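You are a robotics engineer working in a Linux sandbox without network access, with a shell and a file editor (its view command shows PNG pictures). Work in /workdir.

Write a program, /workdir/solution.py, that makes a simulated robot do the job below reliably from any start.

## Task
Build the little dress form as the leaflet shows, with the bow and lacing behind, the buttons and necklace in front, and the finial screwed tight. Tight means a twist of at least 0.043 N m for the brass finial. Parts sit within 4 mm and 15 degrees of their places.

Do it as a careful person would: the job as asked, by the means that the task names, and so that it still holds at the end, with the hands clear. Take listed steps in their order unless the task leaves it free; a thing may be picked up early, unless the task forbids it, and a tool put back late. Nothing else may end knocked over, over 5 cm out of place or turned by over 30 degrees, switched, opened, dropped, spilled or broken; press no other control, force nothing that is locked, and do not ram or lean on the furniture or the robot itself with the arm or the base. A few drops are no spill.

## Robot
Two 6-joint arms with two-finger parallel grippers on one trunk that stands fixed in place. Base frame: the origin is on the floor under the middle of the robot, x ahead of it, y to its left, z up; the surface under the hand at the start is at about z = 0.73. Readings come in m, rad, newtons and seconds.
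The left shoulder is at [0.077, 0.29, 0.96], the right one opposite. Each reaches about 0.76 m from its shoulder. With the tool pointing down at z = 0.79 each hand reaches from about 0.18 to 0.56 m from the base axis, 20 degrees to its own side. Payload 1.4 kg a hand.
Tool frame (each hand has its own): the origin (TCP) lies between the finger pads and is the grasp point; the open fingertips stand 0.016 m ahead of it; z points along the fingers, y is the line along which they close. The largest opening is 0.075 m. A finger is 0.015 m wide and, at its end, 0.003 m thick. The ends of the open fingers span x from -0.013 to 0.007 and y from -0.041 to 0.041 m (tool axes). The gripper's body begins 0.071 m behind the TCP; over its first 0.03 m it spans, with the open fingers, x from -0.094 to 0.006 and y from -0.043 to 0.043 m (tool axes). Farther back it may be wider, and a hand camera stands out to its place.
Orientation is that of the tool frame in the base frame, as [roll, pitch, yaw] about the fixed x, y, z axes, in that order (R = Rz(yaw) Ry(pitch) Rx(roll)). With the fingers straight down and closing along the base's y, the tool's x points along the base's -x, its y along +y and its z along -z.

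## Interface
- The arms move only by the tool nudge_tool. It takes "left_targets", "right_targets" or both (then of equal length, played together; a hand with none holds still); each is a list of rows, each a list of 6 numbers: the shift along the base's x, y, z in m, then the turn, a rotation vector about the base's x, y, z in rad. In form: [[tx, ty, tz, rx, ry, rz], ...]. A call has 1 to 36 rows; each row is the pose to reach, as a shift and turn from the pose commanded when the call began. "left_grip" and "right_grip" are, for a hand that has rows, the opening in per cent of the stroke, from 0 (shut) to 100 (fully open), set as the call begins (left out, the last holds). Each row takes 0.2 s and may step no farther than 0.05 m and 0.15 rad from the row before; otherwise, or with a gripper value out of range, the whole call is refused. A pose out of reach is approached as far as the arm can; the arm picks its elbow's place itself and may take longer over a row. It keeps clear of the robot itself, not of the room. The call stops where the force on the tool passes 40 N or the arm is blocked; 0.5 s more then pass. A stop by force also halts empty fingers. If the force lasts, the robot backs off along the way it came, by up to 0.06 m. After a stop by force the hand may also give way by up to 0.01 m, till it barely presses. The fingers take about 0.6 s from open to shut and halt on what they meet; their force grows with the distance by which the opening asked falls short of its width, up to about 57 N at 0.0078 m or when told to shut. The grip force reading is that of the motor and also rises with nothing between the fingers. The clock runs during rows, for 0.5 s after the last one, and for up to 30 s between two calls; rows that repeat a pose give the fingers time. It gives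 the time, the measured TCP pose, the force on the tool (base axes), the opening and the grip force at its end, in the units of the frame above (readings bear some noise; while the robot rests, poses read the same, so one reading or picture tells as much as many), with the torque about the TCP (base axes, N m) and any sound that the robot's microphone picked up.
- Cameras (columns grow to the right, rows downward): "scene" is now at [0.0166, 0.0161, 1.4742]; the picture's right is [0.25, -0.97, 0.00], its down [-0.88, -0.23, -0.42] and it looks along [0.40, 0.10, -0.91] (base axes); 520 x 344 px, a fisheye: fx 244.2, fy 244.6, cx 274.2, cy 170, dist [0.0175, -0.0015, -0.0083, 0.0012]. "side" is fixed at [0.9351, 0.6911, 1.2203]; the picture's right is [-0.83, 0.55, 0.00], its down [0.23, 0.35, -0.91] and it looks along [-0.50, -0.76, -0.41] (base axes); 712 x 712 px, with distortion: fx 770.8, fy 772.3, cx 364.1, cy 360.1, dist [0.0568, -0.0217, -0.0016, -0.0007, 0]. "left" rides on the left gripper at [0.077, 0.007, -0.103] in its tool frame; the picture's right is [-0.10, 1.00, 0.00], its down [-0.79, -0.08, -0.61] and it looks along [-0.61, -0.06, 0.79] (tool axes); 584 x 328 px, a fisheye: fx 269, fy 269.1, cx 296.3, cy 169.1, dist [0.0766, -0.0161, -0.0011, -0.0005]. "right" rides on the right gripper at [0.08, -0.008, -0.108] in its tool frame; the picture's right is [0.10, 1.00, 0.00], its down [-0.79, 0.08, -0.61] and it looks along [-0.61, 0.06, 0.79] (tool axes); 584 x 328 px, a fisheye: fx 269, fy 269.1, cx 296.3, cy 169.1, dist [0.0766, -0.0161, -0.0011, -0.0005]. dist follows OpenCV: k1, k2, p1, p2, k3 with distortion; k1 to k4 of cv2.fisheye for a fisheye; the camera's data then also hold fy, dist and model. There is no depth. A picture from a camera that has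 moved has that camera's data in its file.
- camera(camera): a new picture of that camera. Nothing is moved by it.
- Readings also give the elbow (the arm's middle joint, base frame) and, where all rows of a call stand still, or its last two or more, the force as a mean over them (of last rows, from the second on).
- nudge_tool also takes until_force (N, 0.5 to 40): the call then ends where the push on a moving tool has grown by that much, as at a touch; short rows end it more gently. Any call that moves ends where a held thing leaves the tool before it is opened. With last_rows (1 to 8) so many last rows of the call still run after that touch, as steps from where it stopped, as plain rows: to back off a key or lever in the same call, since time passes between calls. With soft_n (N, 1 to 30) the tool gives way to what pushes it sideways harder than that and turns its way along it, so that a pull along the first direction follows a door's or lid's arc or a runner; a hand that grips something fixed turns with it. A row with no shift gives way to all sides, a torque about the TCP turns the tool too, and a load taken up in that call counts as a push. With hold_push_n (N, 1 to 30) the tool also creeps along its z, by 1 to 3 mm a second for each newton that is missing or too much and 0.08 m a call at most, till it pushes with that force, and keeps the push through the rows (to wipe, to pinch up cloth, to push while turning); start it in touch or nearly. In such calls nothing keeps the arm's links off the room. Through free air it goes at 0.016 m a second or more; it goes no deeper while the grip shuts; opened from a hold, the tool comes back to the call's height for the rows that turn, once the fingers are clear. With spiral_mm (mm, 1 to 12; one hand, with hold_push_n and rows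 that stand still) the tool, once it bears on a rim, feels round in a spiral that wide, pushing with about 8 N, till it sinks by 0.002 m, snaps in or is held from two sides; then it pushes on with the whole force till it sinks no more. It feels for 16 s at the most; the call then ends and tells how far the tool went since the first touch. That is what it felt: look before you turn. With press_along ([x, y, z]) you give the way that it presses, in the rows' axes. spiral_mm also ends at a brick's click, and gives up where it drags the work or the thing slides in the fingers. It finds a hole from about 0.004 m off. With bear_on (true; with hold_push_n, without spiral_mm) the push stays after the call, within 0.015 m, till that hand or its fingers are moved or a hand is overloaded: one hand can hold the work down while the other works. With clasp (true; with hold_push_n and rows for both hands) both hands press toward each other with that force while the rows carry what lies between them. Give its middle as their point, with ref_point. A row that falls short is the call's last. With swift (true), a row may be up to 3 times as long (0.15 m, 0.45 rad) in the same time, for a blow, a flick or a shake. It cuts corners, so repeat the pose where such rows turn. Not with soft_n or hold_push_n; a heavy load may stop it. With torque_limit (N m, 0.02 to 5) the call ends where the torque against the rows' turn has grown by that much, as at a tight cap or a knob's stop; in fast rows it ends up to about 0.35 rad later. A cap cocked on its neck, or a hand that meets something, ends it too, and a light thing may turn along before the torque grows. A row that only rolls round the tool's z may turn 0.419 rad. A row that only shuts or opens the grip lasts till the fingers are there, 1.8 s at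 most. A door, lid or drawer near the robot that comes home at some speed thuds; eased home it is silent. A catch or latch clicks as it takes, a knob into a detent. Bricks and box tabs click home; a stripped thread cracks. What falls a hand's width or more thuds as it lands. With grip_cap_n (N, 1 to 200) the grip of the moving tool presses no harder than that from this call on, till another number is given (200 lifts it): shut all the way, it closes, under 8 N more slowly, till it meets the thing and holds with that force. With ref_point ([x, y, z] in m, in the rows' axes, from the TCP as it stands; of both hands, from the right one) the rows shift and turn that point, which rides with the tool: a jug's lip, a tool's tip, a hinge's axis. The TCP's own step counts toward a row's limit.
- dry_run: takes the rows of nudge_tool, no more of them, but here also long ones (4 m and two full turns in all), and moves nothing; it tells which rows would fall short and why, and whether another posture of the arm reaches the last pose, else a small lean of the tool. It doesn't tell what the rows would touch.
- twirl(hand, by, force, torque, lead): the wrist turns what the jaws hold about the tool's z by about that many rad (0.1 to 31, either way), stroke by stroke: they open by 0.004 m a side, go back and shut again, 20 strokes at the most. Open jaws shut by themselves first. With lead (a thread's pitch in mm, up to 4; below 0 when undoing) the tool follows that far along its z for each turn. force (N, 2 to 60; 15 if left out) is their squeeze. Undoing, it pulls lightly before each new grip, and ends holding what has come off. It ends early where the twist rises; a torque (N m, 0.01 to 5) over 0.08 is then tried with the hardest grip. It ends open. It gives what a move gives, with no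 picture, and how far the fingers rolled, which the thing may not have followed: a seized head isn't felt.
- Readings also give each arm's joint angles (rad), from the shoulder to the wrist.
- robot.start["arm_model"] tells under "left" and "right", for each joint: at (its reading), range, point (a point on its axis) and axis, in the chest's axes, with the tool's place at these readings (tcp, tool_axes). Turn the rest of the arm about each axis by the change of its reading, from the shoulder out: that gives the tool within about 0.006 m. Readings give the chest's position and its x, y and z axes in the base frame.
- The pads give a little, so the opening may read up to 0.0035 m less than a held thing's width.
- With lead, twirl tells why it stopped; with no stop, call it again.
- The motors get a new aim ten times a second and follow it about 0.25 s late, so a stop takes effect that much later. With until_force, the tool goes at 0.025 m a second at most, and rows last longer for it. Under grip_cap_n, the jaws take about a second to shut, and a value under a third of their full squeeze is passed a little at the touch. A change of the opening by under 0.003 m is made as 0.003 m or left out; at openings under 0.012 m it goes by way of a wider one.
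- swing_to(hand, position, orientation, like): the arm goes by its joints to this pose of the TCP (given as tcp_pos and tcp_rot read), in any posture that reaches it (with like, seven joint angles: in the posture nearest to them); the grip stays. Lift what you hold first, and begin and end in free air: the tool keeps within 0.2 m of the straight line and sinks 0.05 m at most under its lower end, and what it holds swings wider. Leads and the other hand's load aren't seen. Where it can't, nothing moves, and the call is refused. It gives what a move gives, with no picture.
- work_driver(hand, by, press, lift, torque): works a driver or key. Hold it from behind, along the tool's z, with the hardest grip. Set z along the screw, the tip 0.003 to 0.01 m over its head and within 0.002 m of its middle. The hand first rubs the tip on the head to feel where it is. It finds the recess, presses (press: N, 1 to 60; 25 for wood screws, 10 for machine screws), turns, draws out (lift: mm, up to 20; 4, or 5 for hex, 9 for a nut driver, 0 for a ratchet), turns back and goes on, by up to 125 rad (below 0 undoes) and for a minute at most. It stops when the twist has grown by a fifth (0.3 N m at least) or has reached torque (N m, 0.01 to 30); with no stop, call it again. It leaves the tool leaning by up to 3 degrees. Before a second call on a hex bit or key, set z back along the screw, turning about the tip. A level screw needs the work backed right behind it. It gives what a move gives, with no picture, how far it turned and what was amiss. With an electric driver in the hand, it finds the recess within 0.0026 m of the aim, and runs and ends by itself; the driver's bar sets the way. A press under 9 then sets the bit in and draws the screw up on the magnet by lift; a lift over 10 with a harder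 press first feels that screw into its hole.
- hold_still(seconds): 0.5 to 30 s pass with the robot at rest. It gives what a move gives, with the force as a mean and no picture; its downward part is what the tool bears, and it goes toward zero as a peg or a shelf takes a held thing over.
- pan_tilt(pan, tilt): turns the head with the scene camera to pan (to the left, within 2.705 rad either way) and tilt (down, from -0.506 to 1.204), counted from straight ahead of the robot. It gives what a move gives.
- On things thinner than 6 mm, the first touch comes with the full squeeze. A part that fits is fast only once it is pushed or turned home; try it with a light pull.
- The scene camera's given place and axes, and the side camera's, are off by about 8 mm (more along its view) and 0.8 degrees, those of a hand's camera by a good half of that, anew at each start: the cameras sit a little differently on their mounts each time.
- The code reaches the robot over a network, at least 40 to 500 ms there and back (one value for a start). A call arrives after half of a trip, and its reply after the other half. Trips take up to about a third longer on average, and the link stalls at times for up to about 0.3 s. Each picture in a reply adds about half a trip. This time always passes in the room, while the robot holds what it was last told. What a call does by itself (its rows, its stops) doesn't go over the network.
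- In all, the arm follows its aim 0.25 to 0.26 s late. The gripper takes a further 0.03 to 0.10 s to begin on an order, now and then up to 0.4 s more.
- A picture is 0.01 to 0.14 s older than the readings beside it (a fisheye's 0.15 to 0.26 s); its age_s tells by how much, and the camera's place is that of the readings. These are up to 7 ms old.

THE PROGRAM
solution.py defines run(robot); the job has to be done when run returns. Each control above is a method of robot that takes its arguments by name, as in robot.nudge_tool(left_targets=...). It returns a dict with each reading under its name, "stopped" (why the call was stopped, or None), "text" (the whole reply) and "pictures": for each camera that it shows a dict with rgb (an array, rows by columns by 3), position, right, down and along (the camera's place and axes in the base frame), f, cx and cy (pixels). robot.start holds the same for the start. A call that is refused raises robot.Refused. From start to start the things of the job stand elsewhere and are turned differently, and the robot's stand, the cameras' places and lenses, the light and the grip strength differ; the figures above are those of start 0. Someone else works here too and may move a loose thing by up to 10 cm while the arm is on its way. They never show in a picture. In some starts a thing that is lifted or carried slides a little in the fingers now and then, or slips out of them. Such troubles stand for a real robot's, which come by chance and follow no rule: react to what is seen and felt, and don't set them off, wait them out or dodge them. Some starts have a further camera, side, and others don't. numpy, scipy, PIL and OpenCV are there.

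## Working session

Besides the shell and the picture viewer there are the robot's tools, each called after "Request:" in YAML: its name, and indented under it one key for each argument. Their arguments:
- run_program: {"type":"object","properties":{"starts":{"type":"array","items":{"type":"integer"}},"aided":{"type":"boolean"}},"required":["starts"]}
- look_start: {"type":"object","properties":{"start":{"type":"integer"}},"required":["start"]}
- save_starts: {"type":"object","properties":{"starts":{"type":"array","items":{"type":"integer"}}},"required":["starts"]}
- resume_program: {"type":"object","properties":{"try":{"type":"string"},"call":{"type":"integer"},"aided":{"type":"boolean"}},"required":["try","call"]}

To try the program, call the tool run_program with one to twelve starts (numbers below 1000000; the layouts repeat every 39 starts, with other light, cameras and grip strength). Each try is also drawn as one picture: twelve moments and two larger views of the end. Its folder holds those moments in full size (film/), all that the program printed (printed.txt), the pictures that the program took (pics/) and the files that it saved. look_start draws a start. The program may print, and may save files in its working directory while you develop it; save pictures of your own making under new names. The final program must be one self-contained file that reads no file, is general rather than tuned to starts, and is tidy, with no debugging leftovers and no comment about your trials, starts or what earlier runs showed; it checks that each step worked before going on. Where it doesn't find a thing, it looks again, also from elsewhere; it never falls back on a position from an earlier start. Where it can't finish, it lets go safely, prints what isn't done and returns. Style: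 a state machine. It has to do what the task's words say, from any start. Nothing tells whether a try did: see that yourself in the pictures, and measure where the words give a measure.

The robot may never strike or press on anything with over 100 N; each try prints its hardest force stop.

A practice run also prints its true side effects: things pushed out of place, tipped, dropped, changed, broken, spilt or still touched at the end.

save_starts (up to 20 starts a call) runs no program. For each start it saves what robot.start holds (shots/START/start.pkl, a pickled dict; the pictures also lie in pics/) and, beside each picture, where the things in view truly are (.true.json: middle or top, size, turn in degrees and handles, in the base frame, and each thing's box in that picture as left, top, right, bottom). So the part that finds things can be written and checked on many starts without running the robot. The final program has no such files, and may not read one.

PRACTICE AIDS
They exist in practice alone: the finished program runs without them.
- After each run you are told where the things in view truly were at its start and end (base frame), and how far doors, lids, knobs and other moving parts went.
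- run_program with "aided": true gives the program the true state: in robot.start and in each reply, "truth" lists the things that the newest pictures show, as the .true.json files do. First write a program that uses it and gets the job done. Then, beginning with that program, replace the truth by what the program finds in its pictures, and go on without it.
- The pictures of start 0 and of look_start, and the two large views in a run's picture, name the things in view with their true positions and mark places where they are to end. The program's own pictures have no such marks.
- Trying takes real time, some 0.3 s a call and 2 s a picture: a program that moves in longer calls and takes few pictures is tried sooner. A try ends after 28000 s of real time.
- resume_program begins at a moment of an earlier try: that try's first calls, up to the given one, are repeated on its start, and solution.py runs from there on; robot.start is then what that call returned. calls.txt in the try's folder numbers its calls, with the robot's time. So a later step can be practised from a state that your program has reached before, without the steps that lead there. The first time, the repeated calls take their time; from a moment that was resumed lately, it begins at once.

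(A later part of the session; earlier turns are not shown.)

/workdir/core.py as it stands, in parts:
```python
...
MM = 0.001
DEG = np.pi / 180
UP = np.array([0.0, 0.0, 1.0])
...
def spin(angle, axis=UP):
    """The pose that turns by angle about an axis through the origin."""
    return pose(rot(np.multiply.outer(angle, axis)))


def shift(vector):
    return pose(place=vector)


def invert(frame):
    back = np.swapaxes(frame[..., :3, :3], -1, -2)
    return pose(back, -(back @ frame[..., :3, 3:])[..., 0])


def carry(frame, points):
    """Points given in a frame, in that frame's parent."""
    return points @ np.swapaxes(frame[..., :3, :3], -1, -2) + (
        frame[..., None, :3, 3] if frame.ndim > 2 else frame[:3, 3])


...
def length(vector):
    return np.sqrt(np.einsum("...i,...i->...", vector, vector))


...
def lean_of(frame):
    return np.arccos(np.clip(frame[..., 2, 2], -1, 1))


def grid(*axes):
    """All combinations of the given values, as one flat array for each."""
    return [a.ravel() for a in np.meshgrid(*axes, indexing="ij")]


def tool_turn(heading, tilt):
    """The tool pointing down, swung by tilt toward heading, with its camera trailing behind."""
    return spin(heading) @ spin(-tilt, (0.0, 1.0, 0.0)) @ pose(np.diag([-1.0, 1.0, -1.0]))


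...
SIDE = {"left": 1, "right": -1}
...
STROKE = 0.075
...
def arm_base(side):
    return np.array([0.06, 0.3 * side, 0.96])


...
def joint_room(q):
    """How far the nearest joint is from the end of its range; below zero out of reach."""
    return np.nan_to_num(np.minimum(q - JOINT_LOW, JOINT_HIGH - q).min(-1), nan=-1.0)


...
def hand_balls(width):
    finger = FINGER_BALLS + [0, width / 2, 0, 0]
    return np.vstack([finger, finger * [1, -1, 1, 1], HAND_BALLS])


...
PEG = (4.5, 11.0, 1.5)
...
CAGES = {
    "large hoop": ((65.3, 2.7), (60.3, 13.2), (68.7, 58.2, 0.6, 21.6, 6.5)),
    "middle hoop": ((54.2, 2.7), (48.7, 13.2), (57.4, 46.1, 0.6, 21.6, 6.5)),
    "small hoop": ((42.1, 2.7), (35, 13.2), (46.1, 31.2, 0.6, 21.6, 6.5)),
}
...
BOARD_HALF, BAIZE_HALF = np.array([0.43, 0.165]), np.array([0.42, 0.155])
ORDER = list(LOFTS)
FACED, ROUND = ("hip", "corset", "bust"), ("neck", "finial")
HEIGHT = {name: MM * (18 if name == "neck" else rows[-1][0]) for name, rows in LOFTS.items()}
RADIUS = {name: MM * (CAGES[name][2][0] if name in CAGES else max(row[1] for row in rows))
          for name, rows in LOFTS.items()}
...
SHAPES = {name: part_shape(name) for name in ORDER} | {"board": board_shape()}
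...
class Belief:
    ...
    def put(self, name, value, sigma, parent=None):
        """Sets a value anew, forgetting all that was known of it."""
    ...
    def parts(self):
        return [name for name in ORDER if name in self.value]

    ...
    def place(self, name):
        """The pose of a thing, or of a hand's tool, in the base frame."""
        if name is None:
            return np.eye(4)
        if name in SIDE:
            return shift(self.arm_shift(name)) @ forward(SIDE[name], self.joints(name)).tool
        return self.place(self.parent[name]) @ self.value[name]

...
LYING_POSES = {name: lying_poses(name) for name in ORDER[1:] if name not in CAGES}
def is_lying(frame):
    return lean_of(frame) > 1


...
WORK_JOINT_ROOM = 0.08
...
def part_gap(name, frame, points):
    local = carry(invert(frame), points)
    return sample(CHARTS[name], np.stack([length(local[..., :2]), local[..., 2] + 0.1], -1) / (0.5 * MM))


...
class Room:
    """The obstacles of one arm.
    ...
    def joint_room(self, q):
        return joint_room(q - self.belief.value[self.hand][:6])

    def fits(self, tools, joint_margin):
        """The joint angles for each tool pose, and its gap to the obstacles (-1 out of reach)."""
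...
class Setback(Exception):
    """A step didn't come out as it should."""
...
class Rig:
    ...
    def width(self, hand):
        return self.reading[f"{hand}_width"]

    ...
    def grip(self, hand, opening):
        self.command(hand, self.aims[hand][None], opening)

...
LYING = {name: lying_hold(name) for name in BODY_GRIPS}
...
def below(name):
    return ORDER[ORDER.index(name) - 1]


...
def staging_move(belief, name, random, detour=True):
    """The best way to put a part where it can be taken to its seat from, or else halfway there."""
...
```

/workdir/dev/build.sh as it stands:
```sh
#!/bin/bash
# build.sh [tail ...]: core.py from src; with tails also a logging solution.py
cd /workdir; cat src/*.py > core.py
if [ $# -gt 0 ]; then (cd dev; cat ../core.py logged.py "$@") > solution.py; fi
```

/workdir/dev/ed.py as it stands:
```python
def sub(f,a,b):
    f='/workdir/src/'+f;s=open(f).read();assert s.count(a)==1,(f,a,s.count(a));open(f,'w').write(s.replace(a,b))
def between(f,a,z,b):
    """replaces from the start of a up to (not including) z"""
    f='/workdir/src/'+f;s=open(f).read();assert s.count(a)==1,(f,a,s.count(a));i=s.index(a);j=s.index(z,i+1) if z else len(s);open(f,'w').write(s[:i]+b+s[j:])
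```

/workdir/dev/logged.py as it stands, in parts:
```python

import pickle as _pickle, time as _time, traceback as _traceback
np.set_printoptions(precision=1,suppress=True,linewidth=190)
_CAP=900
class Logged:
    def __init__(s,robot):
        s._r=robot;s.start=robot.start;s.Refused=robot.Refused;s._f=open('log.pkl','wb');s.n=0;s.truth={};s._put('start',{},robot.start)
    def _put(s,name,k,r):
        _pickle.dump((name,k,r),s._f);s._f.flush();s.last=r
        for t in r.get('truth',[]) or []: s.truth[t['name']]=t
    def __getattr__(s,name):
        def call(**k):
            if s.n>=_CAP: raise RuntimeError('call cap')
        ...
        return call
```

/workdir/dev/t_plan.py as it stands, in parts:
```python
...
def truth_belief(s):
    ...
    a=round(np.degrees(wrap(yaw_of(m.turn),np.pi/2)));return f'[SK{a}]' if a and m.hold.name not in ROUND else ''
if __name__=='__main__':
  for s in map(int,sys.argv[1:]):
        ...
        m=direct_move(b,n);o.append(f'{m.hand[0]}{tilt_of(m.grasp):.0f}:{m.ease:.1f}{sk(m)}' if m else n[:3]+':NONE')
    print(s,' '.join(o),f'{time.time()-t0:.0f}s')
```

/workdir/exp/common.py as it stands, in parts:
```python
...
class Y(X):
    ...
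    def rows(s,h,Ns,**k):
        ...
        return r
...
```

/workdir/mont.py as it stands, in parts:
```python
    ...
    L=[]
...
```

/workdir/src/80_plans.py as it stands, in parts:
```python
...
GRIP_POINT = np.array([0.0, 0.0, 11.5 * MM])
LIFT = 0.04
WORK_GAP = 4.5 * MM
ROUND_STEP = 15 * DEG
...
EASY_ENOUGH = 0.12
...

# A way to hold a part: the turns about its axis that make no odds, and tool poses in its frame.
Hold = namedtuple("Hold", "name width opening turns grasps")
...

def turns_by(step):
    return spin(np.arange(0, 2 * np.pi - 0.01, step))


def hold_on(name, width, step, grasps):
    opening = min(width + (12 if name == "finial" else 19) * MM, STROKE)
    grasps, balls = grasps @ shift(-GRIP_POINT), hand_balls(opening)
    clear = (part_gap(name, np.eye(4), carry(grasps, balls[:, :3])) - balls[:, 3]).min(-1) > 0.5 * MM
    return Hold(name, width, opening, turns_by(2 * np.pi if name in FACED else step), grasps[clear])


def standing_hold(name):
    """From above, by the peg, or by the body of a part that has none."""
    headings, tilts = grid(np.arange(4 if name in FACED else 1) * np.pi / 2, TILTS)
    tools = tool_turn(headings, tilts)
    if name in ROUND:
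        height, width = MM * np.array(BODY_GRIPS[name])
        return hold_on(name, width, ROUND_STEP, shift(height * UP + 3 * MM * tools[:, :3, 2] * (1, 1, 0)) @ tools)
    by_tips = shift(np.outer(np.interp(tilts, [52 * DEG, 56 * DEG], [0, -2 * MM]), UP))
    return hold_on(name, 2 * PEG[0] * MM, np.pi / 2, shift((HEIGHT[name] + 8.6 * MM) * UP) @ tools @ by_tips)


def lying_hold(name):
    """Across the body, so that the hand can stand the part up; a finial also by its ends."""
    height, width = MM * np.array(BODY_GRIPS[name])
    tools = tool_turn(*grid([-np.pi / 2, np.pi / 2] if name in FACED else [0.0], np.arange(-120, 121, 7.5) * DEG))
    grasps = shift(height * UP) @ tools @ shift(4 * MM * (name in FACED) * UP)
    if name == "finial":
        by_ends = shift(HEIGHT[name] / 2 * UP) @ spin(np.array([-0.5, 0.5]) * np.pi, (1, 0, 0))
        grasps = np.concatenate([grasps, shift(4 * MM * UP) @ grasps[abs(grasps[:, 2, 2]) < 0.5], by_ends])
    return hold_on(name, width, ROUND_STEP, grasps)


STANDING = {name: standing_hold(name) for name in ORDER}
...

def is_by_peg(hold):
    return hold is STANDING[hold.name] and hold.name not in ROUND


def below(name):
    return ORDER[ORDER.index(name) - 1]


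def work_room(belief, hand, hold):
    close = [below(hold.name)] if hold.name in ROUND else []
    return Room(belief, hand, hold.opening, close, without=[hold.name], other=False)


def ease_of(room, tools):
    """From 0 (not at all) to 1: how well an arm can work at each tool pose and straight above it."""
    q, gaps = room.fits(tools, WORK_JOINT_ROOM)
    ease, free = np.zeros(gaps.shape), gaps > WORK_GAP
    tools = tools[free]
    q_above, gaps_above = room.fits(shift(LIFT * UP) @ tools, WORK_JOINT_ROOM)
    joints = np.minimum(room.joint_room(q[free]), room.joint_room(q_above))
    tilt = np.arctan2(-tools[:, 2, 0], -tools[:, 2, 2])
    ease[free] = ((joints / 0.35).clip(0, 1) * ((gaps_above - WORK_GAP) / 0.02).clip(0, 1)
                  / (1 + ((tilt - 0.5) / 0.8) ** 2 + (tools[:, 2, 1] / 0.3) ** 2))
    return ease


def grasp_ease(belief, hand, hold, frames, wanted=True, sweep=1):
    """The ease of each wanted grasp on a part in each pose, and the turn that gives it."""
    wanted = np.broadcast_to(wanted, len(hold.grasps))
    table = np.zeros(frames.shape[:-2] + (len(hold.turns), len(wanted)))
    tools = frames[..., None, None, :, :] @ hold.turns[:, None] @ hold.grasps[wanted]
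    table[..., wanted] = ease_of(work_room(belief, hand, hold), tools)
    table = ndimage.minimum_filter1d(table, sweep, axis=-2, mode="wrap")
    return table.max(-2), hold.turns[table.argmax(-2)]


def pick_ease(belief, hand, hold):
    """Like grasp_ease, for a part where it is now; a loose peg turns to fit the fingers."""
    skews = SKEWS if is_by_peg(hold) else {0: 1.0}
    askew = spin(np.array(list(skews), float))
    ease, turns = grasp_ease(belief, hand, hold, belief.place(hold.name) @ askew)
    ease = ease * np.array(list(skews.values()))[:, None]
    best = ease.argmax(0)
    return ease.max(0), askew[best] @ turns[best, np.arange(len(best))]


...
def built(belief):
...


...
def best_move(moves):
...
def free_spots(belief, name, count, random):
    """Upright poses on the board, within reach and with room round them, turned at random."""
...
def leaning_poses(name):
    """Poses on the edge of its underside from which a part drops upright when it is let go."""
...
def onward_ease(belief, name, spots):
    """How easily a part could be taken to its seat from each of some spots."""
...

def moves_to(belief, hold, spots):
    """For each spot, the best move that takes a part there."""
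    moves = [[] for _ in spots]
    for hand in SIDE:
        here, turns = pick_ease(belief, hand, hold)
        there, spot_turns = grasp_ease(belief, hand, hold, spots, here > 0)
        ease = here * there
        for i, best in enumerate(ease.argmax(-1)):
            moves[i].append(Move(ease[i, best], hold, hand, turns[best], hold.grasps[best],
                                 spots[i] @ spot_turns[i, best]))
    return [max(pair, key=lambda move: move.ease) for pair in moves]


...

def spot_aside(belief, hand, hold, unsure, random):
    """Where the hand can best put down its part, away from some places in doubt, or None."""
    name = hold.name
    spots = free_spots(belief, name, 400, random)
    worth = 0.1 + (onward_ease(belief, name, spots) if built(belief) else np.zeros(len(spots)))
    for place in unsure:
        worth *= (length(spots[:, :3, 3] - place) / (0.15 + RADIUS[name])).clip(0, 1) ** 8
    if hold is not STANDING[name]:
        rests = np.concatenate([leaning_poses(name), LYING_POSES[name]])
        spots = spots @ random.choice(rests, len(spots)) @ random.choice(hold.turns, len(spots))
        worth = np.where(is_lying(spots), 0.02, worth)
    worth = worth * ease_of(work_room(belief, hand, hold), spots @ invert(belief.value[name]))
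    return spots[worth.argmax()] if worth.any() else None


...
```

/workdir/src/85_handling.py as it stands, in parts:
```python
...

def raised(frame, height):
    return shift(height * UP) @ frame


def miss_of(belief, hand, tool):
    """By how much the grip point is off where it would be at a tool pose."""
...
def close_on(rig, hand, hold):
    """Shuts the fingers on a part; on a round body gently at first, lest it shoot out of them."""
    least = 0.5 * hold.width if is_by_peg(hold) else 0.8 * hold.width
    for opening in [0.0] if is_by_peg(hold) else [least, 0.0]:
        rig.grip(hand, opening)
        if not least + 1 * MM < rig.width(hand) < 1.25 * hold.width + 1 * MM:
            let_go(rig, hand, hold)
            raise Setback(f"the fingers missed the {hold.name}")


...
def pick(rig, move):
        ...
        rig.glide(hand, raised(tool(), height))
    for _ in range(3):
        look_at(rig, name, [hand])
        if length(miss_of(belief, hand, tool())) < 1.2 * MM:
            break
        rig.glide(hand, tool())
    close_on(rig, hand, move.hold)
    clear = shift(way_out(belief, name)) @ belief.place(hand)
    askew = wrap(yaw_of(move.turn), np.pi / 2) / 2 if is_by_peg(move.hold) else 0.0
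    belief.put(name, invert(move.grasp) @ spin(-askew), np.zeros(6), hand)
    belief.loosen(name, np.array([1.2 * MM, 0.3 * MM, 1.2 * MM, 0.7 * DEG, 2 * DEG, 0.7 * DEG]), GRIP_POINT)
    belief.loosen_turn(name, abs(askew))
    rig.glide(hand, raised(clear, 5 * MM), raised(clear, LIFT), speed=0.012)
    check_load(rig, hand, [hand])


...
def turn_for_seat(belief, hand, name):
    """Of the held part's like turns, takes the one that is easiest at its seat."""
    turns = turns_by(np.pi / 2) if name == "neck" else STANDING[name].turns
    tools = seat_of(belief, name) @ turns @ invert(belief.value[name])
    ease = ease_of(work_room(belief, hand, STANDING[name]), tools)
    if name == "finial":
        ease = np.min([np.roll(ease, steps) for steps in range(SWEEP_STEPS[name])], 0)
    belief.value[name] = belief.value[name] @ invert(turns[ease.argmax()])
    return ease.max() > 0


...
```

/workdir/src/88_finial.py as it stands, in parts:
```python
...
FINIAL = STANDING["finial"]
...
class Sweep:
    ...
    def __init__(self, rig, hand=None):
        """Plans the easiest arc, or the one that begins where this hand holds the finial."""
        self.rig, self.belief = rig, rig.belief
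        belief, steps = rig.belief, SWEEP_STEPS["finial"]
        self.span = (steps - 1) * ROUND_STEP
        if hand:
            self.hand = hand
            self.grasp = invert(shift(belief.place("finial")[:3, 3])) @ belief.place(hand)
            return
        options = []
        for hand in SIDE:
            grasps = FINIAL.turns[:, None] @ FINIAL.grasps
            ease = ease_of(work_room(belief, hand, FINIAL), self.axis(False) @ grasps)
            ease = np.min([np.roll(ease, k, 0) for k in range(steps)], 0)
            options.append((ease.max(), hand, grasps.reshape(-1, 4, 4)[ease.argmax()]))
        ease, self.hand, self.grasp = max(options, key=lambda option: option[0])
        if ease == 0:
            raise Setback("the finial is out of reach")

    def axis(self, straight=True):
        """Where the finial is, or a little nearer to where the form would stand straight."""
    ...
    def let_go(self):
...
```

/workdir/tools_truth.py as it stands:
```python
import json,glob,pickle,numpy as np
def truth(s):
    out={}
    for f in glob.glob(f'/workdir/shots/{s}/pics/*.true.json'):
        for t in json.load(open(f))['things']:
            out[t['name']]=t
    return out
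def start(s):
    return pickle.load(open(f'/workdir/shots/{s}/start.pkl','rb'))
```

```bash
cd /workdir/dev; export OMP_NUM_THREADS=1 OPENBLAS_NUM_THREADS=1; cat > t_lying.py <<'EOF'
from t_plan import *
def case(seed):
    R=np.random.default_rng(seed);s=int(R.integers(39));b=truth_belief(s)
    name=['column','hip','corset','bust','neck','finial'][seed%6]
    for n in ORDER[1:ORDER.index(name)]: b.put(n,shift(HEIGHT[below(n)]*UP),np.zeros(6),below(n))
    foot=b.value['foot'][:2,3];origin=b.value[name][:2,3]
    while True:
        xy=foot+(origin-foot)*R.random()**2+R.normal(size=2)*.08
        X=shift(np.r_[xy,0])@spin(R.random()*2*np.pi)@LYING_POSES[name][R.integers(len(LYING_POSES[name]))]
        if (abs(xy)<BAIZE_HALF-.01).all() and all(length(xy-b.value[n][:2,3])>RADIUS[n]+RADIUS[name]+.003 for n in b.parts() if b.parent[n]=='board' and n!=name): break
    b.put(name,X,np.zeros(6),'board');return s,name,b,R
def solve(b,name,R):
    o=[]
    for k in range(4):
        m=staging_move(b,name,R)
        if m is None: return False,o
        if not is_lying(m.spot): o.append(f'{m.hand[0]}{m.ease:.2f}');return True,o
        o.append(f'({m.hand[0]}{m.ease:.2f})');b.put(name,invert(b.place('board'))@m.spot,np.zeros(6),'board')
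    return False,o
if __name__=='__main__':
    ok={}
    for seed in (range(*map(int,sys.argv[1].split(':'))) if ':' in sys.argv[1] else map(int,sys.argv[1:])):
        s,name,b,R=case(seed);P=b.place(name);c=carry(P,HEIGHT[name]/2*UP);t0=time.time()
        d=length((c-b.place('foot')[:3,3])[:2]);r=min(length((c-arm_base(x))[:2]) for x in (1,-1))
        good,o=solve(b,name,R);ok.setdefault(name,[]).append(good)
        print(seed,s,name,c[:2],f'foot {d:.3f} reach {r:.2f} lean {np.degrees(lean_of(P)):.0f} dir {np.degrees(np.arctan2(P[1,2],P[0,2])):.0f}','OK' if good else 'FAIL',*o,f'{time.time()-t0:.0f}s',flush=True)
    print({n:f'{sum(x)}/{len(x)}' for n,x in ok.items()})
EOF
(python3 t_lying.py 0:90 > /tmp/l1.txt &  python3 t_lying.py 90:180 > /tmp/l2.txt; wait); cat /tmp/l1.txt /tmp/l2.txt | grep "FAIL\|{"; python3 -c "
from util import *
for n,P in LYING_POSES.items(): print(n,np.degrees(np.arctan2(P[:,2,1],P[:,2,2])).round(),carry(P,np.array([[0,0,HEIGHT[n]/2]]))[:,0,2]*1000)
for n,h in LYING.items(): print(n,len(h.grasps),len(h.turns))"
```

```text
3 31 bust [0.58 0.12] foot 0.229 reach 0.55 lean 114 dir 40 FAIL 2s
8 28 corset [0.57 0.01] foot 0.098 reach 0.59 lean 140 dir -6 FAIL 2s
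9 16 bust [0.46 0.11] foot 0.168 reach 0.45 lean 108 dir -103 FAIL 21s
10 30 neck [ 0.43 -0.06] foot 0.066 reach 0.44 lean 136 dir -40 FAIL 1s
14 5 corset [ 0.54 -0.17] foot 0.076 reach 0.49 lean 88 dir 123 FAIL 2s
20 34 corset [ 0.33 -0.18] foot 0.114 reach 0.29 lean 150 dir -78 FAIL 9s
21 11 bust [0.73 0.13] foot 0.276 reach 0.69 lean 108 dir -178 FAIL 2s
23 1 finial [ 0.35 -0.08] foot 0.078 reach 0.36 lean 90 dir 78 FAIL 2s
24 14 column [0.48 0.  ] foot 0.099 reach 0.52 lean 90 dir -22 FAIL 1s
25 19 hip [ 0.27 -0.11] foot 0.098 reach 0.28 lean 108 dir 179 FAIL 3s
26 33 corset [ 0.43 -0.21] foot 0.159 reach 0.38 lean 150 dir 68 FAIL 2s
27 0 bust [ 0.41 -0.05] foot 0.101 reach 0.43 lean 108 dir -70 FAIL 2s
28 25 neck [ 0.45 -0.18] foot 0.098 reach 0.40 lean 136 dir 153 FAIL 2s
29 36 finial [0.45 0.1 ] foot 0.080 reach 0.44 lean 90 dir 129 FAIL 2s
31 21 hip [0.34 0.02] foot 0.092 reach 0.40 lean 70 dir -161 FAIL 2s
32 34 corset [ 0.44 -0.12] foot 0.091 reach 0.42 lean 78 dir 22 FAIL 2s
33 34 bust [ 0.47 -0.07] foot 0.107 reach 0.47 lean 108 dir 78 FAIL 2s
35 4 finial [ 0.34 -0.13] foot 0.081 reach 0.33 lean 90 dir 170 FAIL 2s
38 9 corset [ 0.53 -0.14] foot 0.127 reach 0.49 lean 140 dir 113 FAIL 2s
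40 21 neck [ 0.53 -0.06] foot 0.119 reach 0.53 lean 136 dir 24 FAIL 2s
43 19 hip [ 0.35 -0.  ] foot 0.087 reach 0.42 lean 124 dir 166 FAIL 2s
44 26 corset [ 0.39 -0.04] foot 0.088 reach 0.42 lean 140 dir -14 FAIL 1s
45 36 bust [0.56 0.04] foot 0.090 reach 0.57 lean 108 dir 139 FAIL 1s
46 19 neck [ 0.42 -0.11] foot 0.062 reach 0.41 lean 136 dir 111 FAIL 1s
47 3 finial [ 0.45 -0.  ] foot 0.081 reach 0.49 lean 90 dir -40 FAIL 1s
49 1 hip [ 0.34 -0.18] foot 0.156 reach 0.30 lean 124 dir 51 FAIL 3s
50 30 corset [ 0.46 -0.09] foot 0.090 reach 0.45 lean 150 dir -180 FAIL 1s
51 14 bust [ 0.52 -0.13] foot 0.094 reach 0.49 lean 108 dir -122 FAIL 1s
52 37 neck [ 0.38 -0.19] foot 0.142 reach 0.34 lean 136 dir -137 FAIL 8s
55 37 hip [ 0.17 -0.12] foot 0.240 reach 0.21 lean 70 dir -21 FAIL 1s
56 14 corset [ 0.39 -0.24] foot 0.159 reach 0.33 lean 140 dir 151 FAIL 9s
57 2 bust [0.52 0.05] foot 0.109 reach 0.53 lean 114 dir -120 FAIL 1s
62 17 corset [ 0.4  -0.02] foot 0.088 reach 0.44 lean 140 dir -106 FAIL 2s
63 17 bust [ 0.34 -0.2 ] foot 0.104 reach 0.30 lean 114 dir -75 FAIL 1s
64 19 neck [ 0.48 -0.06] foot 0.111 reach 0.48 lean 136 dir 84 FAIL 9s
67 30 hip [ 0.35 -0.17] foot 0.084 reach 0.32 lean 108 dir 167 FAIL 2s
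68 18 corset [ 0.45 -0.11] foot 0.087 reach 0.44 lean 150 dir 126 FAIL 1s
74 7 corset [ 0.37 -0.11] foot 0.084 reach 0.36 lean 150 dir -152 FAIL 2s
75 25 bust [ 0.61 -0.03] foot 0.177 reach 0.61 lean 114 dir 87 FAIL 1s
76 22 neck [ 0.49 -0.16] foot 0.198 reach 0.45 lean 136 dir 164 FAIL 14s
77 2 finial [ 0.55 -0.08] foot 0.082 reach 0.54 lean 90 dir -90 FAIL 2s
78 28 column [ 0.37 -0.08] foot 0.140 reach 0.39 lean 90 dir 108 FAIL 1s
81 2 bust [ 0.55 -0.02] foot 0.082 reach 0.57 lean 114 dir -65 FAIL 1s
85 27 hip [ 0.32 -0.03] foot 0.088 reach 0.37 lean 108 dir 137 FAIL 3s
86 37 corset [ 0.41 -0.13] foot 0.081 reach 0.39 lean 140 dir 88 FAIL 1s
88 19 neck [ 0.44 -0.09] foot 0.070 reach 0.43 lean 88 dir 13 FAIL 1s
{'column': '13/15', 'hip': '8/15', 'corset': '2/15', 'bust': '4/15', 'neck': '7/15', 'finial': '10/15'}
91 28 hip [0.4  0.06] foot 0.087 reach 0.41 lean 108 dir 76 FAIL 2s
92 17 corset [0.4  0.04] foot 0.152 reach 0.43 lean 140 dir -30 FAIL 16s
93 37 bust [ 0.52 -0.03] foot 0.115 reach 0.53 lean 108 dir -130 FAIL 1s
94 1 neck [ 0.51 -0.06] foot 0.088 reach 0.51 lean 88 dir -61 FAIL 2s
97 5 hip [ 0.41 -0.06] foot 0.089 reach 0.43 lean 70 dir 20 FAIL 2s
99 37 bust [ 0.48 -0.01] foot 0.087 reach 0.51 lean 108 dir 176 FAIL 1s
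100 29 neck [ 0.4  -0.17] foot 0.116 reach 0.37 lean 136 dir 126 FAIL 10s
101 12 finial [ 0.47 -0.03] foot 0.062 reach 0.49 lean 90 dir -119 FAIL 1s
103 21 hip [0.32 0.02] foot 0.116 reach 0.38 lean 108 dir 84 FAIL 1s
104 27 corset [0.46 0.  ] foot 0.090 reach 0.50 lean 88 dir 135 FAIL 3s
106 21 neck [ 0.35 -0.05] foot 0.094 reach 0.38 lean 88 dir 4 FAIL 1s
107 4 finial [ 0.46 -0.12] foot 0.108 reach 0.44 lean 90 dir -48 FAIL 1s
110 23 corset [ 0.49 -0.18] foot 0.106 reach 0.45 lean 150 dir 4 FAIL 2s
111 18 bust [0.43 0.11] foot 0.141 reach 0.42 lean 114 dir -75 FAIL 2s
116 9 corset [ 0.56 -0.07] foot 0.099 reach 0.55 lean 140 dir -67 FAIL 2s
118 15 neck [ 0.42 -0.1 ] foot 0.080 reach 0.42 lean 136 dir -8 FAIL 1s
122 33 corset [ 0.46 -0.11] foot 0.087 reach 0.45 lean 88 dir -109 FAIL 1s
123 0 bust [0.72 0.1 ] foot 0.277 reach 0.69 lean 108 dir -110 FAIL 1s
124 34 neck [0.34 0.02] foot 0.092 reach 0.39 lean 136 dir 11 FAIL 1s
125 17 finial [ 0.37 -0.05] foot 0.068 reach 0.40 lean 90 dir 172 FAIL 1s
128 27 corset [0.48 0.01] foot 0.103 reach 0.51 lean 140 dir 29 FAIL 3s
129 21 bust [ 0.35 -0.12] foot 0.140 reach 0.34 lean 114 dir 3 FAIL 1s
130 28 neck [0.53 0.05] foot 0.062 reach 0.53 lean 88 dir 46 FAIL 1s
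134 30 corset [0.42 0.02] foot 0.120 reach 0.46 lean 150 dir -107 FAIL 1s
135 18 bust [0.55 0.07] foot 0.167 reach 0.54 lean 108 dir -18 FAIL 1s
137 19 finial [ 0.3  -0.04] foot 0.082 reach 0.36 lean 90 dir 159 FAIL 1s
139 17 hip [ 0.31 -0.08] foot 0.102 reach 0.33 lean 124 dir -62 FAIL 2s
140 24 corset [0.44 0.1 ] foot 0.112 reach 0.43 lean 140 dir 16 FAIL 1s
141 15 bust [ 0.47 -0.12] foot 0.111 reach 0.45 lean 108 dir 147 FAIL 1s
142 0 neck [ 0.57 -0.12] foot 0.073 reach 0.54 lean 88 dir 52 FAIL 1s
143 36 finial [0.49 0.09] foot 0.071 reach 0.47 lean 90 dir 30 FAIL 1s
145 20 hip [0.51 0.08] foot 0.180 reach 0.50 lean 124 dir -88 FAIL 2s
146 34 corset [0.33 0.01] foot 0.089 reach 0.39 lean 88 dir -79 FAIL 1s
148 3 neck [ 0.31 -0.26] foot 0.214 reach 0.26 lean 136 dir -86 FAIL 8s
149 12 finial [0.57 0.03] foot 0.094 reach 0.58 lean 90 dir -60 FAIL 1s
151 28 hip [0.59 0.  ] foot 0.118 reach 0.61 lean 124 dir 125 FAIL 1s
152 26 corset [ 0.58 -0.12] foot 0.122 reach 0.55 lean 140 dir -90 FAIL 1s
154 11 neck [0.4  0.02] foot 0.076 reach 0.44 lean 136 dir 102 FAIL 1s
159 34 bust [ 0.43 -0.01] foot 0.090 reach 0.47 lean 114 dir 171 FAIL 1s
160 2 neck [ 0.55 -0.04] foot 0.077 reach 0.55 lean 136 dir 3 FAIL 1s
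163 17 hip [ 0.37 -0.19] foot 0.080 reach 0.33 lean 70 dir 46 FAIL 2s
164 21 corset [0.59 0.04] foot 0.166 reach 0.59 lean 78 dir -162 FAIL 1s
166 36 neck [ 0.38 -0.03] foot 0.109 reach 0.42 lean 136 dir 114 FAIL 8s
167 29 finial [ 0.38 -0.15] foot 0.105 reach 0.35 lean 90 dir 106 FAIL 8s
170 31 corset [ 0.57 -0.19] foot 0.170 reach 0.52 lean 140 dir 80 FAIL 1s
171 31 bust [0.55 0.06] foot 0.163 reach 0.55 lean 114 dir 72 FAIL 1s
173 32 finial [ 0.4  -0.12] foot 0.074 reach 0.38 lean 90 dir 95 FAIL 1s
174 13 column [ 0.41 -0.09] foot 0.072 reach 0.40 lean 90 dir 176 FAIL 0s
175 29 hip [ 0.28 -0.07] foot 0.122 reach 0.32 lean 124 dir -5 FAIL 1s
177 26 bust [0.56 0.05] foot 0.126 reach 0.56 lean 114 dir 70 FAIL 1s
178 21 neck [ 0.34 -0.01] foot 0.088 reach 0.40 lean 88 dir 113 FAIL 1s
179 38 finial [0.49 0.04] foot 0.123 reach 0.50 lean 90 dir -84 FAIL 9s
{'column': '14/15', 'hip': '7/15', 'corset': '3/15', 'bust': '5/15', 'neck': '3/15', 'finial': '6/15'}
column [90.] [13.3]
hip [ 108. -124.  -70.] [18.3  20.45 28.41]
corset [  78.  150. -140.  -88.] [17.7  24.88 22.73 15.73]
bust [ 114. -108.] [16.57 15.64]
neck [ 88. 136.] [11.2  13.75]
finial [90.] [8.5]
column 33 24
hip 66 1
corset 66 1
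bust 66 1
neck 33 24
finial 51 24
```

```bash
cd /workdir; cp -r src /tmp/src_032; cd dev; export OMP_NUM_THREADS=1 OPENBLAS_NUM_THREADS=1; python3 - <<'EOF'
from ed import *
f='80_plans.py'
between(f,'# A way to hold a part:','def turns_by(step):','''# A way to hold a part: the least and most width that the shut fingers may read, their opening
# before that, the turns about its axis that make no odds, and tool poses in its frame.
Hold = namedtuple("Hold", "name kind widths opening turns grasps")
Move = namedtuple("Move", "ease hold hand turn grasp spot")
BY_PEG, BY_BODY, ANYHOW = range(3)


''')
between(f,'def hold_on(name, width, step, grasps):','def standing_hold(name):','''def hold_on(name, kind, width, step, grasps):
    opening = min(width + (12 if name == "finial" else 19) * MM, STROKE)
    grasps, balls = grasps @ shift(-GRIP_POINT), hand_balls(opening)
    clear = (part_gap(name, np.eye(4), carry(grasps, balls[:, :3])) - balls[:, 3]).min(-1) > 0.5 * MM
    widths = width * np.array([0.5 if kind == BY_PEG else 0.8, 1.25]) + 1 * MM
    return Hold(name, kind, widths, opening, turns_by(2 * np.pi if name in FACED else step), grasps[clear])


''')
sub(f,'''        return hold_on(name, width, ROUND_STEP, shift(height * UP + 3 * MM * tools[:, :3, 2] * (1, 1, 0)) @ tools)
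''','''        grasps = shift(height * UP + 3 * MM * tools[:, :3, 2] * (1, 1, 0)) @ tools
        return hold_on(name, BY_BODY, width, ROUND_STEP, grasps)
''')
sub(f,'''    return hold_on(name, 2 * PEG[0] * MM, np.pi / 2, shift((HEIGHT[name] + 8.6 * MM) * UP) @ tools @ by_tips)
''','''    grasps = shift((HEIGHT[name] + 8.6 * MM) * UP) @ tools @ by_tips
    return hold_on(name, BY_PEG, 2 * PEG[0] * MM, np.pi / 2, grasps)
''')
sub(f,'return hold_on(name, width, ROUND_STEP, grasps)','return hold_on(name, BY_BODY, width, ROUND_STEP, grasps)')
between(f,'def is_by_peg(hold):','def below(name):','''def any_hold(belief, name):
    """From any side through the middle of a part as it rests now; it may turn in the fingers."""
    frame, points = belief.value[name], SHAPES[name].edges[:, :3]
    middle = carry(frame, HEIGHT[name] / 2 * UP)
    tools = shift(middle + 1 * MM * UP) @ tool_turn(*grid(np.arange(24) * ROUND_STEP, np.arange(-30, 61, 10) * DEG))
    grasps = invert(frame) @ tools @ shift(-GRIP_POINT)
    widths = 2 * abs(carry(invert(grasps), points)[..., 1]).max(-1)
    opening = min(np.median(widths) + 14 * MM, STROKE)
    least = 1.3 * SHAPES[name].rows[:2, 2].min()
    return Hold(name, ANYHOW, (least, opening - 3 * MM), opening, np.eye(4)[None], grasps[widths < opening - 7 * MM])


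def raised(frame, height):
    return shift(height * UP) @ frame


def drawn_back(hold, tools, distance):
    """Where the hand comes from to take a part: from above, or else along its fingers."""
    return tools @ shift(-distance * UP) if hold.kind == ANYHOW else raised(tools, distance)


''')
between(f,'def work_room(belief, hand, hold):','def grasp_ease(','''def work_room(belief, hand, hold):
    close = built(belief) if hold.kind == ANYHOW else [below(hold.name)] if hold.name in ROUND else []
    return Room(belief, hand, hold.opening, close, without=[hold.name], other=False)


def ease_of(belief, hand, hold, tools):
    """From 0 (not at all) to 1: how well an arm can work at each tool pose and on its way there."""
    room = work_room(belief, hand, hold)
    q, gaps = room.fits(tools, WORK_JOINT_ROOM)
    ease, free = np.zeros(gaps.shape), gaps > WORK_GAP
    tools = tools[free]
    q_above, gaps_above = room.fits(drawn_back(hold, tools, LIFT), WORK_JOINT_ROOM)
    joints = np.minimum(room.joint_room(q[free]), room.joint_room(q_above))
    tilt = np.arctan2(-tools[:, 2, 0], -tools[:, 2, 2])
    ease[free] = ((joints / 0.35).clip(0, 1) * ((gaps_above - WORK_GAP) / 0.02).clip(0, 1)
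                  / (1 + ((tilt - 0.5) / 0.8) ** 2 + (tools[:, 2, 1] / 0.3) ** 2))
    return ease


''')
sub(f,'ease_of(work_room(belief, hand, hold), tools)','ease_of(belief, hand, hold, tools)')
sub(f,'ease_of(work_room(belief, hand, hold), spots @','ease_of(belief, hand, hold, spots @')
sub(f,'SKEWS if is_by_peg(hold) else','SKEWS if hold.kind == BY_PEG else')
between(f,'def moves_to(belief, hold, spots):','def spot_aside(','''def move_to(belief, hold, spots, worth):
    """The best move that takes a part to one of some spots, each of which has a worth; or None."""
    moves = []
    for hand in SIDE if worth.any() else ():
        here, turns = pick_ease(belief, hand, hold)
        there, spot_turns = grasp_ease(belief, hand, hold, spots, here > 0)
        ease = here * there * worth[:, None]
        spot, best = np.unravel_index(ease.argmax(), ease.shape)
        moves.append(Move(ease[spot, best], hold, hand, turns[best], hold.grasps[best],
                          spots[spot] @ spot_turns[spot, best]))
    return best_move(moves)


def halt_worth(belief, hold, halts, spots, worth):
    """How well a part could be taken from each of some halts to the spots, by way of others if need be."""
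    tables = [(grasp_ease(belief, hand, hold, halts)[0],
               (grasp_ease(belief, hand, hold, spots)[0] * worth[:, None]).max(0)) for hand in SIDE]
    worth = np.zeros(len(halts))
    for _ in range(3):
        worth = np.max([(ease * np.maximum(onward, 0.3 * (ease * worth[:, None]).max(0))).max(1)
                        for ease, onward in tables], 0)
    return worth


def staging_move(belief, name, random):
    """The best way to put a part where it can be taken to its seat from, or else halfway there."""
    frame = belief.value[name]
    lying = is_lying(frame)
    hold = (LYING if lying else STANDING)[name]
    count = 100 if len(hold.turns) > 4 else 600
    spots = free_spots(belief, name, count * (1 + 2 * (lying and name in FACED)), random)
    worth = onward_ease(belief, name, spots)
    spots, worth = spots[worth > 2 * EASY_ENOUGH], worth[worth > 2 * EASY_ENOUGH]
    if lying:
        spots = spots @ random.choice(leaning_poses(name), len(spots))
    move = move_to(belief, hold, spots, worth)
    if move or not len(spots):
        return move
    halts = free_spots(belief, name, 2 * count, random)
    unturned = np.arange(len(halts)) % 2 == 0
    if lying:
        lowest = carry(frame, SHAPES[name].edges[:, :3])[:, 2].min()
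        rest = shift(-np.r_[carry(frame, HEIGHT[name] / 2 * UP)[:2], lowest]) @ frame
        halts = halts @ np.where(unturned[:, None, None], rest, random.choice(LYING_POSES[name], len(halts)))
    worth = halt_worth(belief, hold, halts, spots, worth)
    move = move_to(belief, hold, halts, worth)
    if move or name in CAGES:
        return move
    return move_to(belief, any_hold(belief, name), halts[unturned], worth[unturned])


''')
f='85_handling.py'
sub(f,'''def raised(frame, height):
    return shift(height * UP) @ frame


''','')
sub(f,'ease_of(work_room(belief, hand, STANDING[name]), tools)','ease_of(belief, hand, STANDING[name], tools)')
sub('88_finial.py','ease_of(work_room(belief, hand, FINIAL), self.axis(False) @ grasps)','ease_of(belief, hand, FINIAL, self.axis(False) @ grasps)')
between(f,'''    least = 0.5 * hold.width if is_by_peg(hold)''','''            let_go(rig, hand, hold)
            raise Setback(f"the fingers missed''','''    least, most = hold.widths
    for opening in [0.0] if hold.kind == BY_PEG else [least - 1 * MM, 0.0]:
        rig.grip(hand, opening)
        if not least < rig.width(hand) < most:
''')
sub(f,'if is_by_peg(move.hold) else 0.0','if move.hold.kind == BY_PEG else 0.0')
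EOF
cd ..; bash dev/build.sh; cd dev; grep -n "is_by_peg\|hold.width\b" ../src/*.py;  (python3 t_lying.py 0:90 > /tmp/l1.txt &  python3 t_lying.py 90:180 > /tmp/l2.txt; wait); cat /tmp/l1.txt /tmp/l2.txt | grep "FAIL\|{"
```

```text
8 28 corset [0.57 0.01] foot 0.098 reach 0.59 lean 140 dir -6 FAIL 5s
10 30 neck [ 0.43 -0.06] foot 0.066 reach 0.44 lean 136 dir -40 FAIL 5s
14 5 corset [ 0.54 -0.17] foot 0.076 reach 0.49 lean 88 dir 123 FAIL 7s
45 36 bust [0.56 0.04] foot 0.090 reach 0.57 lean 108 dir 139 FAIL 6s
46 19 neck [ 0.42 -0.11] foot 0.062 reach 0.41 lean 136 dir 111 FAIL 6s
77 2 finial [ 0.55 -0.08] foot 0.082 reach 0.54 lean 90 dir -90 FAIL 6s
81 2 bust [ 0.55 -0.02] foot 0.082 reach 0.57 lean 114 dir -65 FAIL 5s
88 19 neck [ 0.44 -0.09] foot 0.070 reach 0.43 lean 88 dir 13 FAIL 7s
{'column': '15/15', 'hip': '15/15', 'corset': '13/15', 'bust': '13/15', 'neck': '12/15', 'finial': '14/15'}
94 1 neck [ 0.51 -0.06] foot 0.088 reach 0.51 lean 88 dir -61 FAIL 5s
116 9 corset [ 0.56 -0.07] foot 0.099 reach 0.55 lean 140 dir -67 FAIL 3s
130 28 neck [0.53 0.05] foot 0.062 reach 0.53 lean 88 dir 46 FAIL 6s
142 0 neck [ 0.57 -0.12] foot 0.073 reach 0.54 lean 88 dir 52 FAIL 7s
149 12 finial [0.57 0.03] foot 0.094 reach 0.58 lean 90 dir -60 FAIL 11s
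160 2 neck [ 0.55 -0.04] foot 0.077 reach 0.55 lean 136 dir 3 FAIL 4s
{'column': '15/15', 'hip': '15/15', 'corset': '14/15', 'bust': '15/15', 'neck': '11/15', 'finial': '14/15'}
```

```bash
cd /workdir/dev; export OMP_NUM_THREADS=1 OPENBLAS_NUM_THREADS=1; cat /tmp/l1.txt | grep OK | awk '{ $1="";$2=""; print }' | cut -c1-130 | head -84
```

```text
  column [ 0.32 -0.12] foot 0.103 reach 0.32 lean 90 dir -29 OK r0.41 1s
  hip [ 0.26 -0.07] foot 0.159 reach 0.30 lean 108 dir 59 OK l0.25 2s
  corset [ 0.53 -0.1 ] foot 0.132 reach 0.51 lean 78 dir -126 OK r0.45 2s
  bust [0.58 0.12] foot 0.229 reach 0.55 lean 114 dir 40 OK (l0.26) r0.26 7s
  neck [ 0.42 -0.16] foot 0.188 reach 0.38 lean 136 dir -6 OK (r0.18) r0.41 8s
  finial [0.5 0.08] foot 0.131 reach 0.50 lean 90 dir 154 OK l0.18 1s
  column [ 0.46 -0.18] foot 0.093 reach 0.42 lean 90 dir -157 OK r0.36 1s
  hip [0.35 0.06] foot 0.129 reach 0.38 lean 124 dir 95 OK l0.14 2s
  bust [0.46 0.11] foot 0.168 reach 0.45 lean 108 dir -103 OK (l0.24) l0.31 13s
  finial [ 0.37 -0.13] foot 0.103 reach 0.35 lean 90 dir -172 OK r0.29 1s
  column [ 0.26 -0.29] foot 0.225 reach 0.20 lean 90 dir -99 OK r0.39 1s
  hip [ 0.21 -0.19] foot 0.196 reach 0.19 lean 70 dir -17 OK r0.67 3s
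  bust [0.62 0.32] foot 0.336 reach 0.56 lean 108 dir 161 OK l0.30 2s
  neck [ 0.44 -0.14] foot 0.139 reach 0.41 lean 136 dir -1 OK (r0.05) r0.44 9s
  finial [0.43 0.13] foot 0.112 reach 0.41 lean 90 dir -148 OK (l0.27) r0.27 13s
  column [ 0.47 -0.08] foot 0.111 reach 0.47 lean 90 dir 102 OK l0.25 1s
  hip [ 0.27 -0.03] foot 0.215 reach 0.34 lean 124 dir 68 OK l0.24 2s
  corset [ 0.33 -0.18] foot 0.114 reach 0.29 lean 150 dir -78 OK (r0.16) l0.53 7s
  bust [0.73 0.13] foot 0.276 reach 0.69 lean 108 dir -178 OK (l0.13) r0.31 7s
  neck [0.41 0.02] foot 0.112 reach 0.45 lean 88 dir -60 OK (r0.11) r0.42 8s
  finial [ 0.35 -0.08] foot 0.078 reach 0.36 lean 90 dir 78 OK (l0.19) l0.34 8s
  column [0.48 0. ] foot 0.099 reach 0.52 lean 90 dir -22 OK (r0.41) l0.40 4s
  hip [ 0.27 -0.11] foot 0.098 reach 0.28 lean 108 dir 179 OK (l0.06) r0.33 6s
  corset [ 0.43 -0.21] foot 0.159 reach 0.38 lean 150 dir 68 OK (r0.06) (r0.20) r0.46 8s
  bust [ 0.41 -0.05] foot 0.101 reach 0.43 lean 108 dir -70 OK (l0.31) r0.31 6s
  neck [ 0.45 -0.18] foot 0.098 reach 0.40 lean 136 dir 153 OK (r0.07) (r0.25) r0.47 9s
  finial [0.45 0.1 ] foot 0.080 reach 0.44 lean 90 dir 129 OK (l0.24) r0.27 8s
  column [0.4 0.01] foot 0.069 reach 0.45 lean 90 dir 57 OK l0.41 0s
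  hip [0.34 0.02] foot 0.092 reach 0.40 lean 70 dir -161 OK (l0.68) l0.73 6s
  corset [ 0.44 -0.12] foot 0.091 reach 0.42 lean 78 dir 22 OK (r0.15) l0.53 5s
  bust [ 0.47 -0.07] foot 0.107 reach 0.47 lean 108 dir 78 OK (r0.10) r0.30 4s
  neck [ 0.38 -0.31] foot 0.277 reach 0.32 lean 88 dir -51 OK (r0.44) r0.45 6s
  finial [ 0.34 -0.13] foot 0.081 reach 0.33 lean 90 dir 170 OK (r0.31) l0.37 8s
  column [ 0.38 -0.04] foot 0.072 reach 0.41 lean 90 dir -23 OK r0.29 0s
  hip [ 0.4 -0.27] foot 0.217 reach 0.34 lean 108 dir -178 OK r0.30 2s
  corset [ 0.53 -0.14] foot 0.127 reach 0.49 lean 140 dir 113 OK (r0.07) (l0.25) r0.44 14s
  bust [0.38 0.07] foot 0.124 reach 0.40 lean 108 dir 164 OK l0.12 2s
  neck [ 0.53 -0.06] foot 0.119 reach 0.53 lean 136 dir 24 OK (r0.08) (r0.26) r0.44 15s
  finial [0.47 0.03] foot 0.121 reach 0.49 lean 90 dir 81 OK l0.28 2s
  column [ 0.42 -0.17] foot 0.090 reach 0.38 lean 90 dir 169 OK r0.39 1s
  hip [ 0.35 -0. ] foot 0.087 reach 0.42 lean 124 dir 166 OK (l0.24) r0.24 9s
  corset [ 0.39 -0.04] foot 0.088 reach 0.42 lean 140 dir -14 OK (l0.07) (r0.25) r0.44 9s
  finial [ 0.45 -0. ] foot 0.081 reach 0.49 lean 90 dir -40 OK (l0.27) r0.30 11s
  column [ 0.39 -0.14] foot 0.089 reach 0.36 lean 90 dir 142 OK r0.41 1s
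  hip [ 0.34 -0.18] foot 0.156 reach 0.30 lean 124 dir 51 OK (l0.24) l0.24 19s
  corset [ 0.46 -0.09] foot 0.090 reach 0.45 lean 150 dir -180 OK (r0.01) (r0.19) r0.52 9s
  bust [ 0.52 -0.13] foot 0.094 reach 0.49 lean 108 dir -122 OK (r0.04) r0.30 4s
  neck [ 0.38 -0.19] foot 0.142 reach 0.34 lean 136 dir -137 OK (r0.26) r0.47 8s
  finial [ 0.39 -0.15] foot 0.100 reach 0.37 lean 90 dir 134 OK (r0.11) r0.36 13s
  column [ 0.46 -0.12] foot 0.154 reach 0.44 lean 90 dir 166 OK l0.39 1s
  hip [ 0.17 -0.12] foot 0.240 reach 0.21 lean 70 dir -21 OK (r0.13) r0.73 10s
  corset [ 0.39 -0.24] foot 0.159 reach 0.33 lean 140 dir 151 OK (r0.25) r0.44 8s
  bust [0.52 0.05] foot 0.109 reach 0.53 lean 114 dir -120 OK (l0.26) r0.27 8s
  neck [0.38 0.05] foot 0.133 reach 0.41 lean 88 dir 79 OK l0.45 2s
  finial [ 0.23 -0.12] foot 0.143 reach 0.25 lean 90 dir -158 OK (r0.35) l0.37 12s
  column [ 0.39 -0.06] foot 0.119 reach 0.41 lean 90 dir 86 OK l0.12 0s
  hip [ 0.3 -0.35] foot 0.323 reach 0.25 lean 70 dir -125 OK r0.73 6s
  corset [ 0.4 -0.02] foot 0.088 reach 0.44 lean 140 dir -106 OK (l0.07) (r0.25) r0.44 16s
  bust [ 0.34 -0.2 ] foot 0.104 reach 0.30 lean 114 dir -75 OK (r0.26) r0.27 8s
  neck [ 0.48 -0.06] foot 0.111 reach 0.48 lean 136 dir 84 OK (l0.13) l0.47 9s
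  finial [ 0.57 -0.23] foot 0.157 reach 0.52 lean 90 dir -90 OK (r0.29) r0.29 10s
  column [0.38 0.05] foot 0.102 reach 0.40 lean 90 dir 81 OK l0.41 1s
  hip [ 0.35 -0.17] foot 0.084 reach 0.32 lean 108 dir 167 OK (r0.34) r0.34 10s
  corset [ 0.45 -0.11] foot 0.087 reach 0.44 lean 150 dir 126 OK (r0.04) (r0.19) l0.53 12s
  bust [ 0.32 -0.06] foot 0.150 reach 0.36 lean 108 dir 127 OK r0.31 2s
  neck [ 0.38 -0.2 ] foot 0.134 reach 0.33 lean 88 dir 42 OK (r0.47) r0.47 9s
  finial [0.3 0.01] foot 0.117 reach 0.38 lean 90 dir -12 OK (l0.35) r0.33 12s
  column [ 0.38 -0.13] foot 0.084 reach 0.36 lean 90 dir -84 OK r0.39 1s
  hip [0.48 0.07] foot 0.144 reach 0.48 lean 108 dir 178 OK r0.32 3s
  corset [ 0.37 -0.11] foot 0.084 reach 0.36 lean 150 dir -152 OK (l0.06) (r0.20) r0.54 12s
  bust [ 0.61 -0.03] foot 0.177 reach 0.61 lean 114 dir 87 OK (r0.23) r0.26 5s
  neck [ 0.49 -0.16] foot 0.198 reach 0.45 lean 136 dir 164 OK (r0.26) r0.43 6s
  column [ 0.37 -0.08] foot 0.140 reach 0.39 lean 90 dir 108 OK (l0.38) l0.41 5s
  hip [0.51 0.01] foot 0.149 reach 0.53 lean 108 dir -2 OK (l0.08) r0.32 8s
  corset [ 0.32 -0. ] foot 0.107 reach 0.40 lean 140 dir -149 OK (l0.02) l0.44 13s
  neck [ 0.41 -0.2 ] foot 0.130 reach 0.36 lean 136 dir -33 OK (r0.24) r0.47 9s
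  finial [0.43 0.11] foot 0.160 reach 0.42 lean 90 dir 54 OK l0.36 2s
  column [ 0.51 -0.05] foot 0.083 reach 0.52 lean 90 dir 40 OK l0.04 1s
  hip [ 0.32 -0.03] foot 0.088 reach 0.37 lean 108 dir 137 OK (l0.34) l0.34 12s
  corset [ 0.41 -0.13] foot 0.081 reach 0.39 lean 140 dir 88 OK (r0.07) (l0.25) l0.44 12s
  bust [0.63 0.02] foot 0.198 reach 0.64 lean 108 dir 109 OK l0.09 2s
  finial [ 0.31 -0.04] foot 0.093 reach 0.36 lean 90 dir -31 OK (r0.01) r0.36 11s
```

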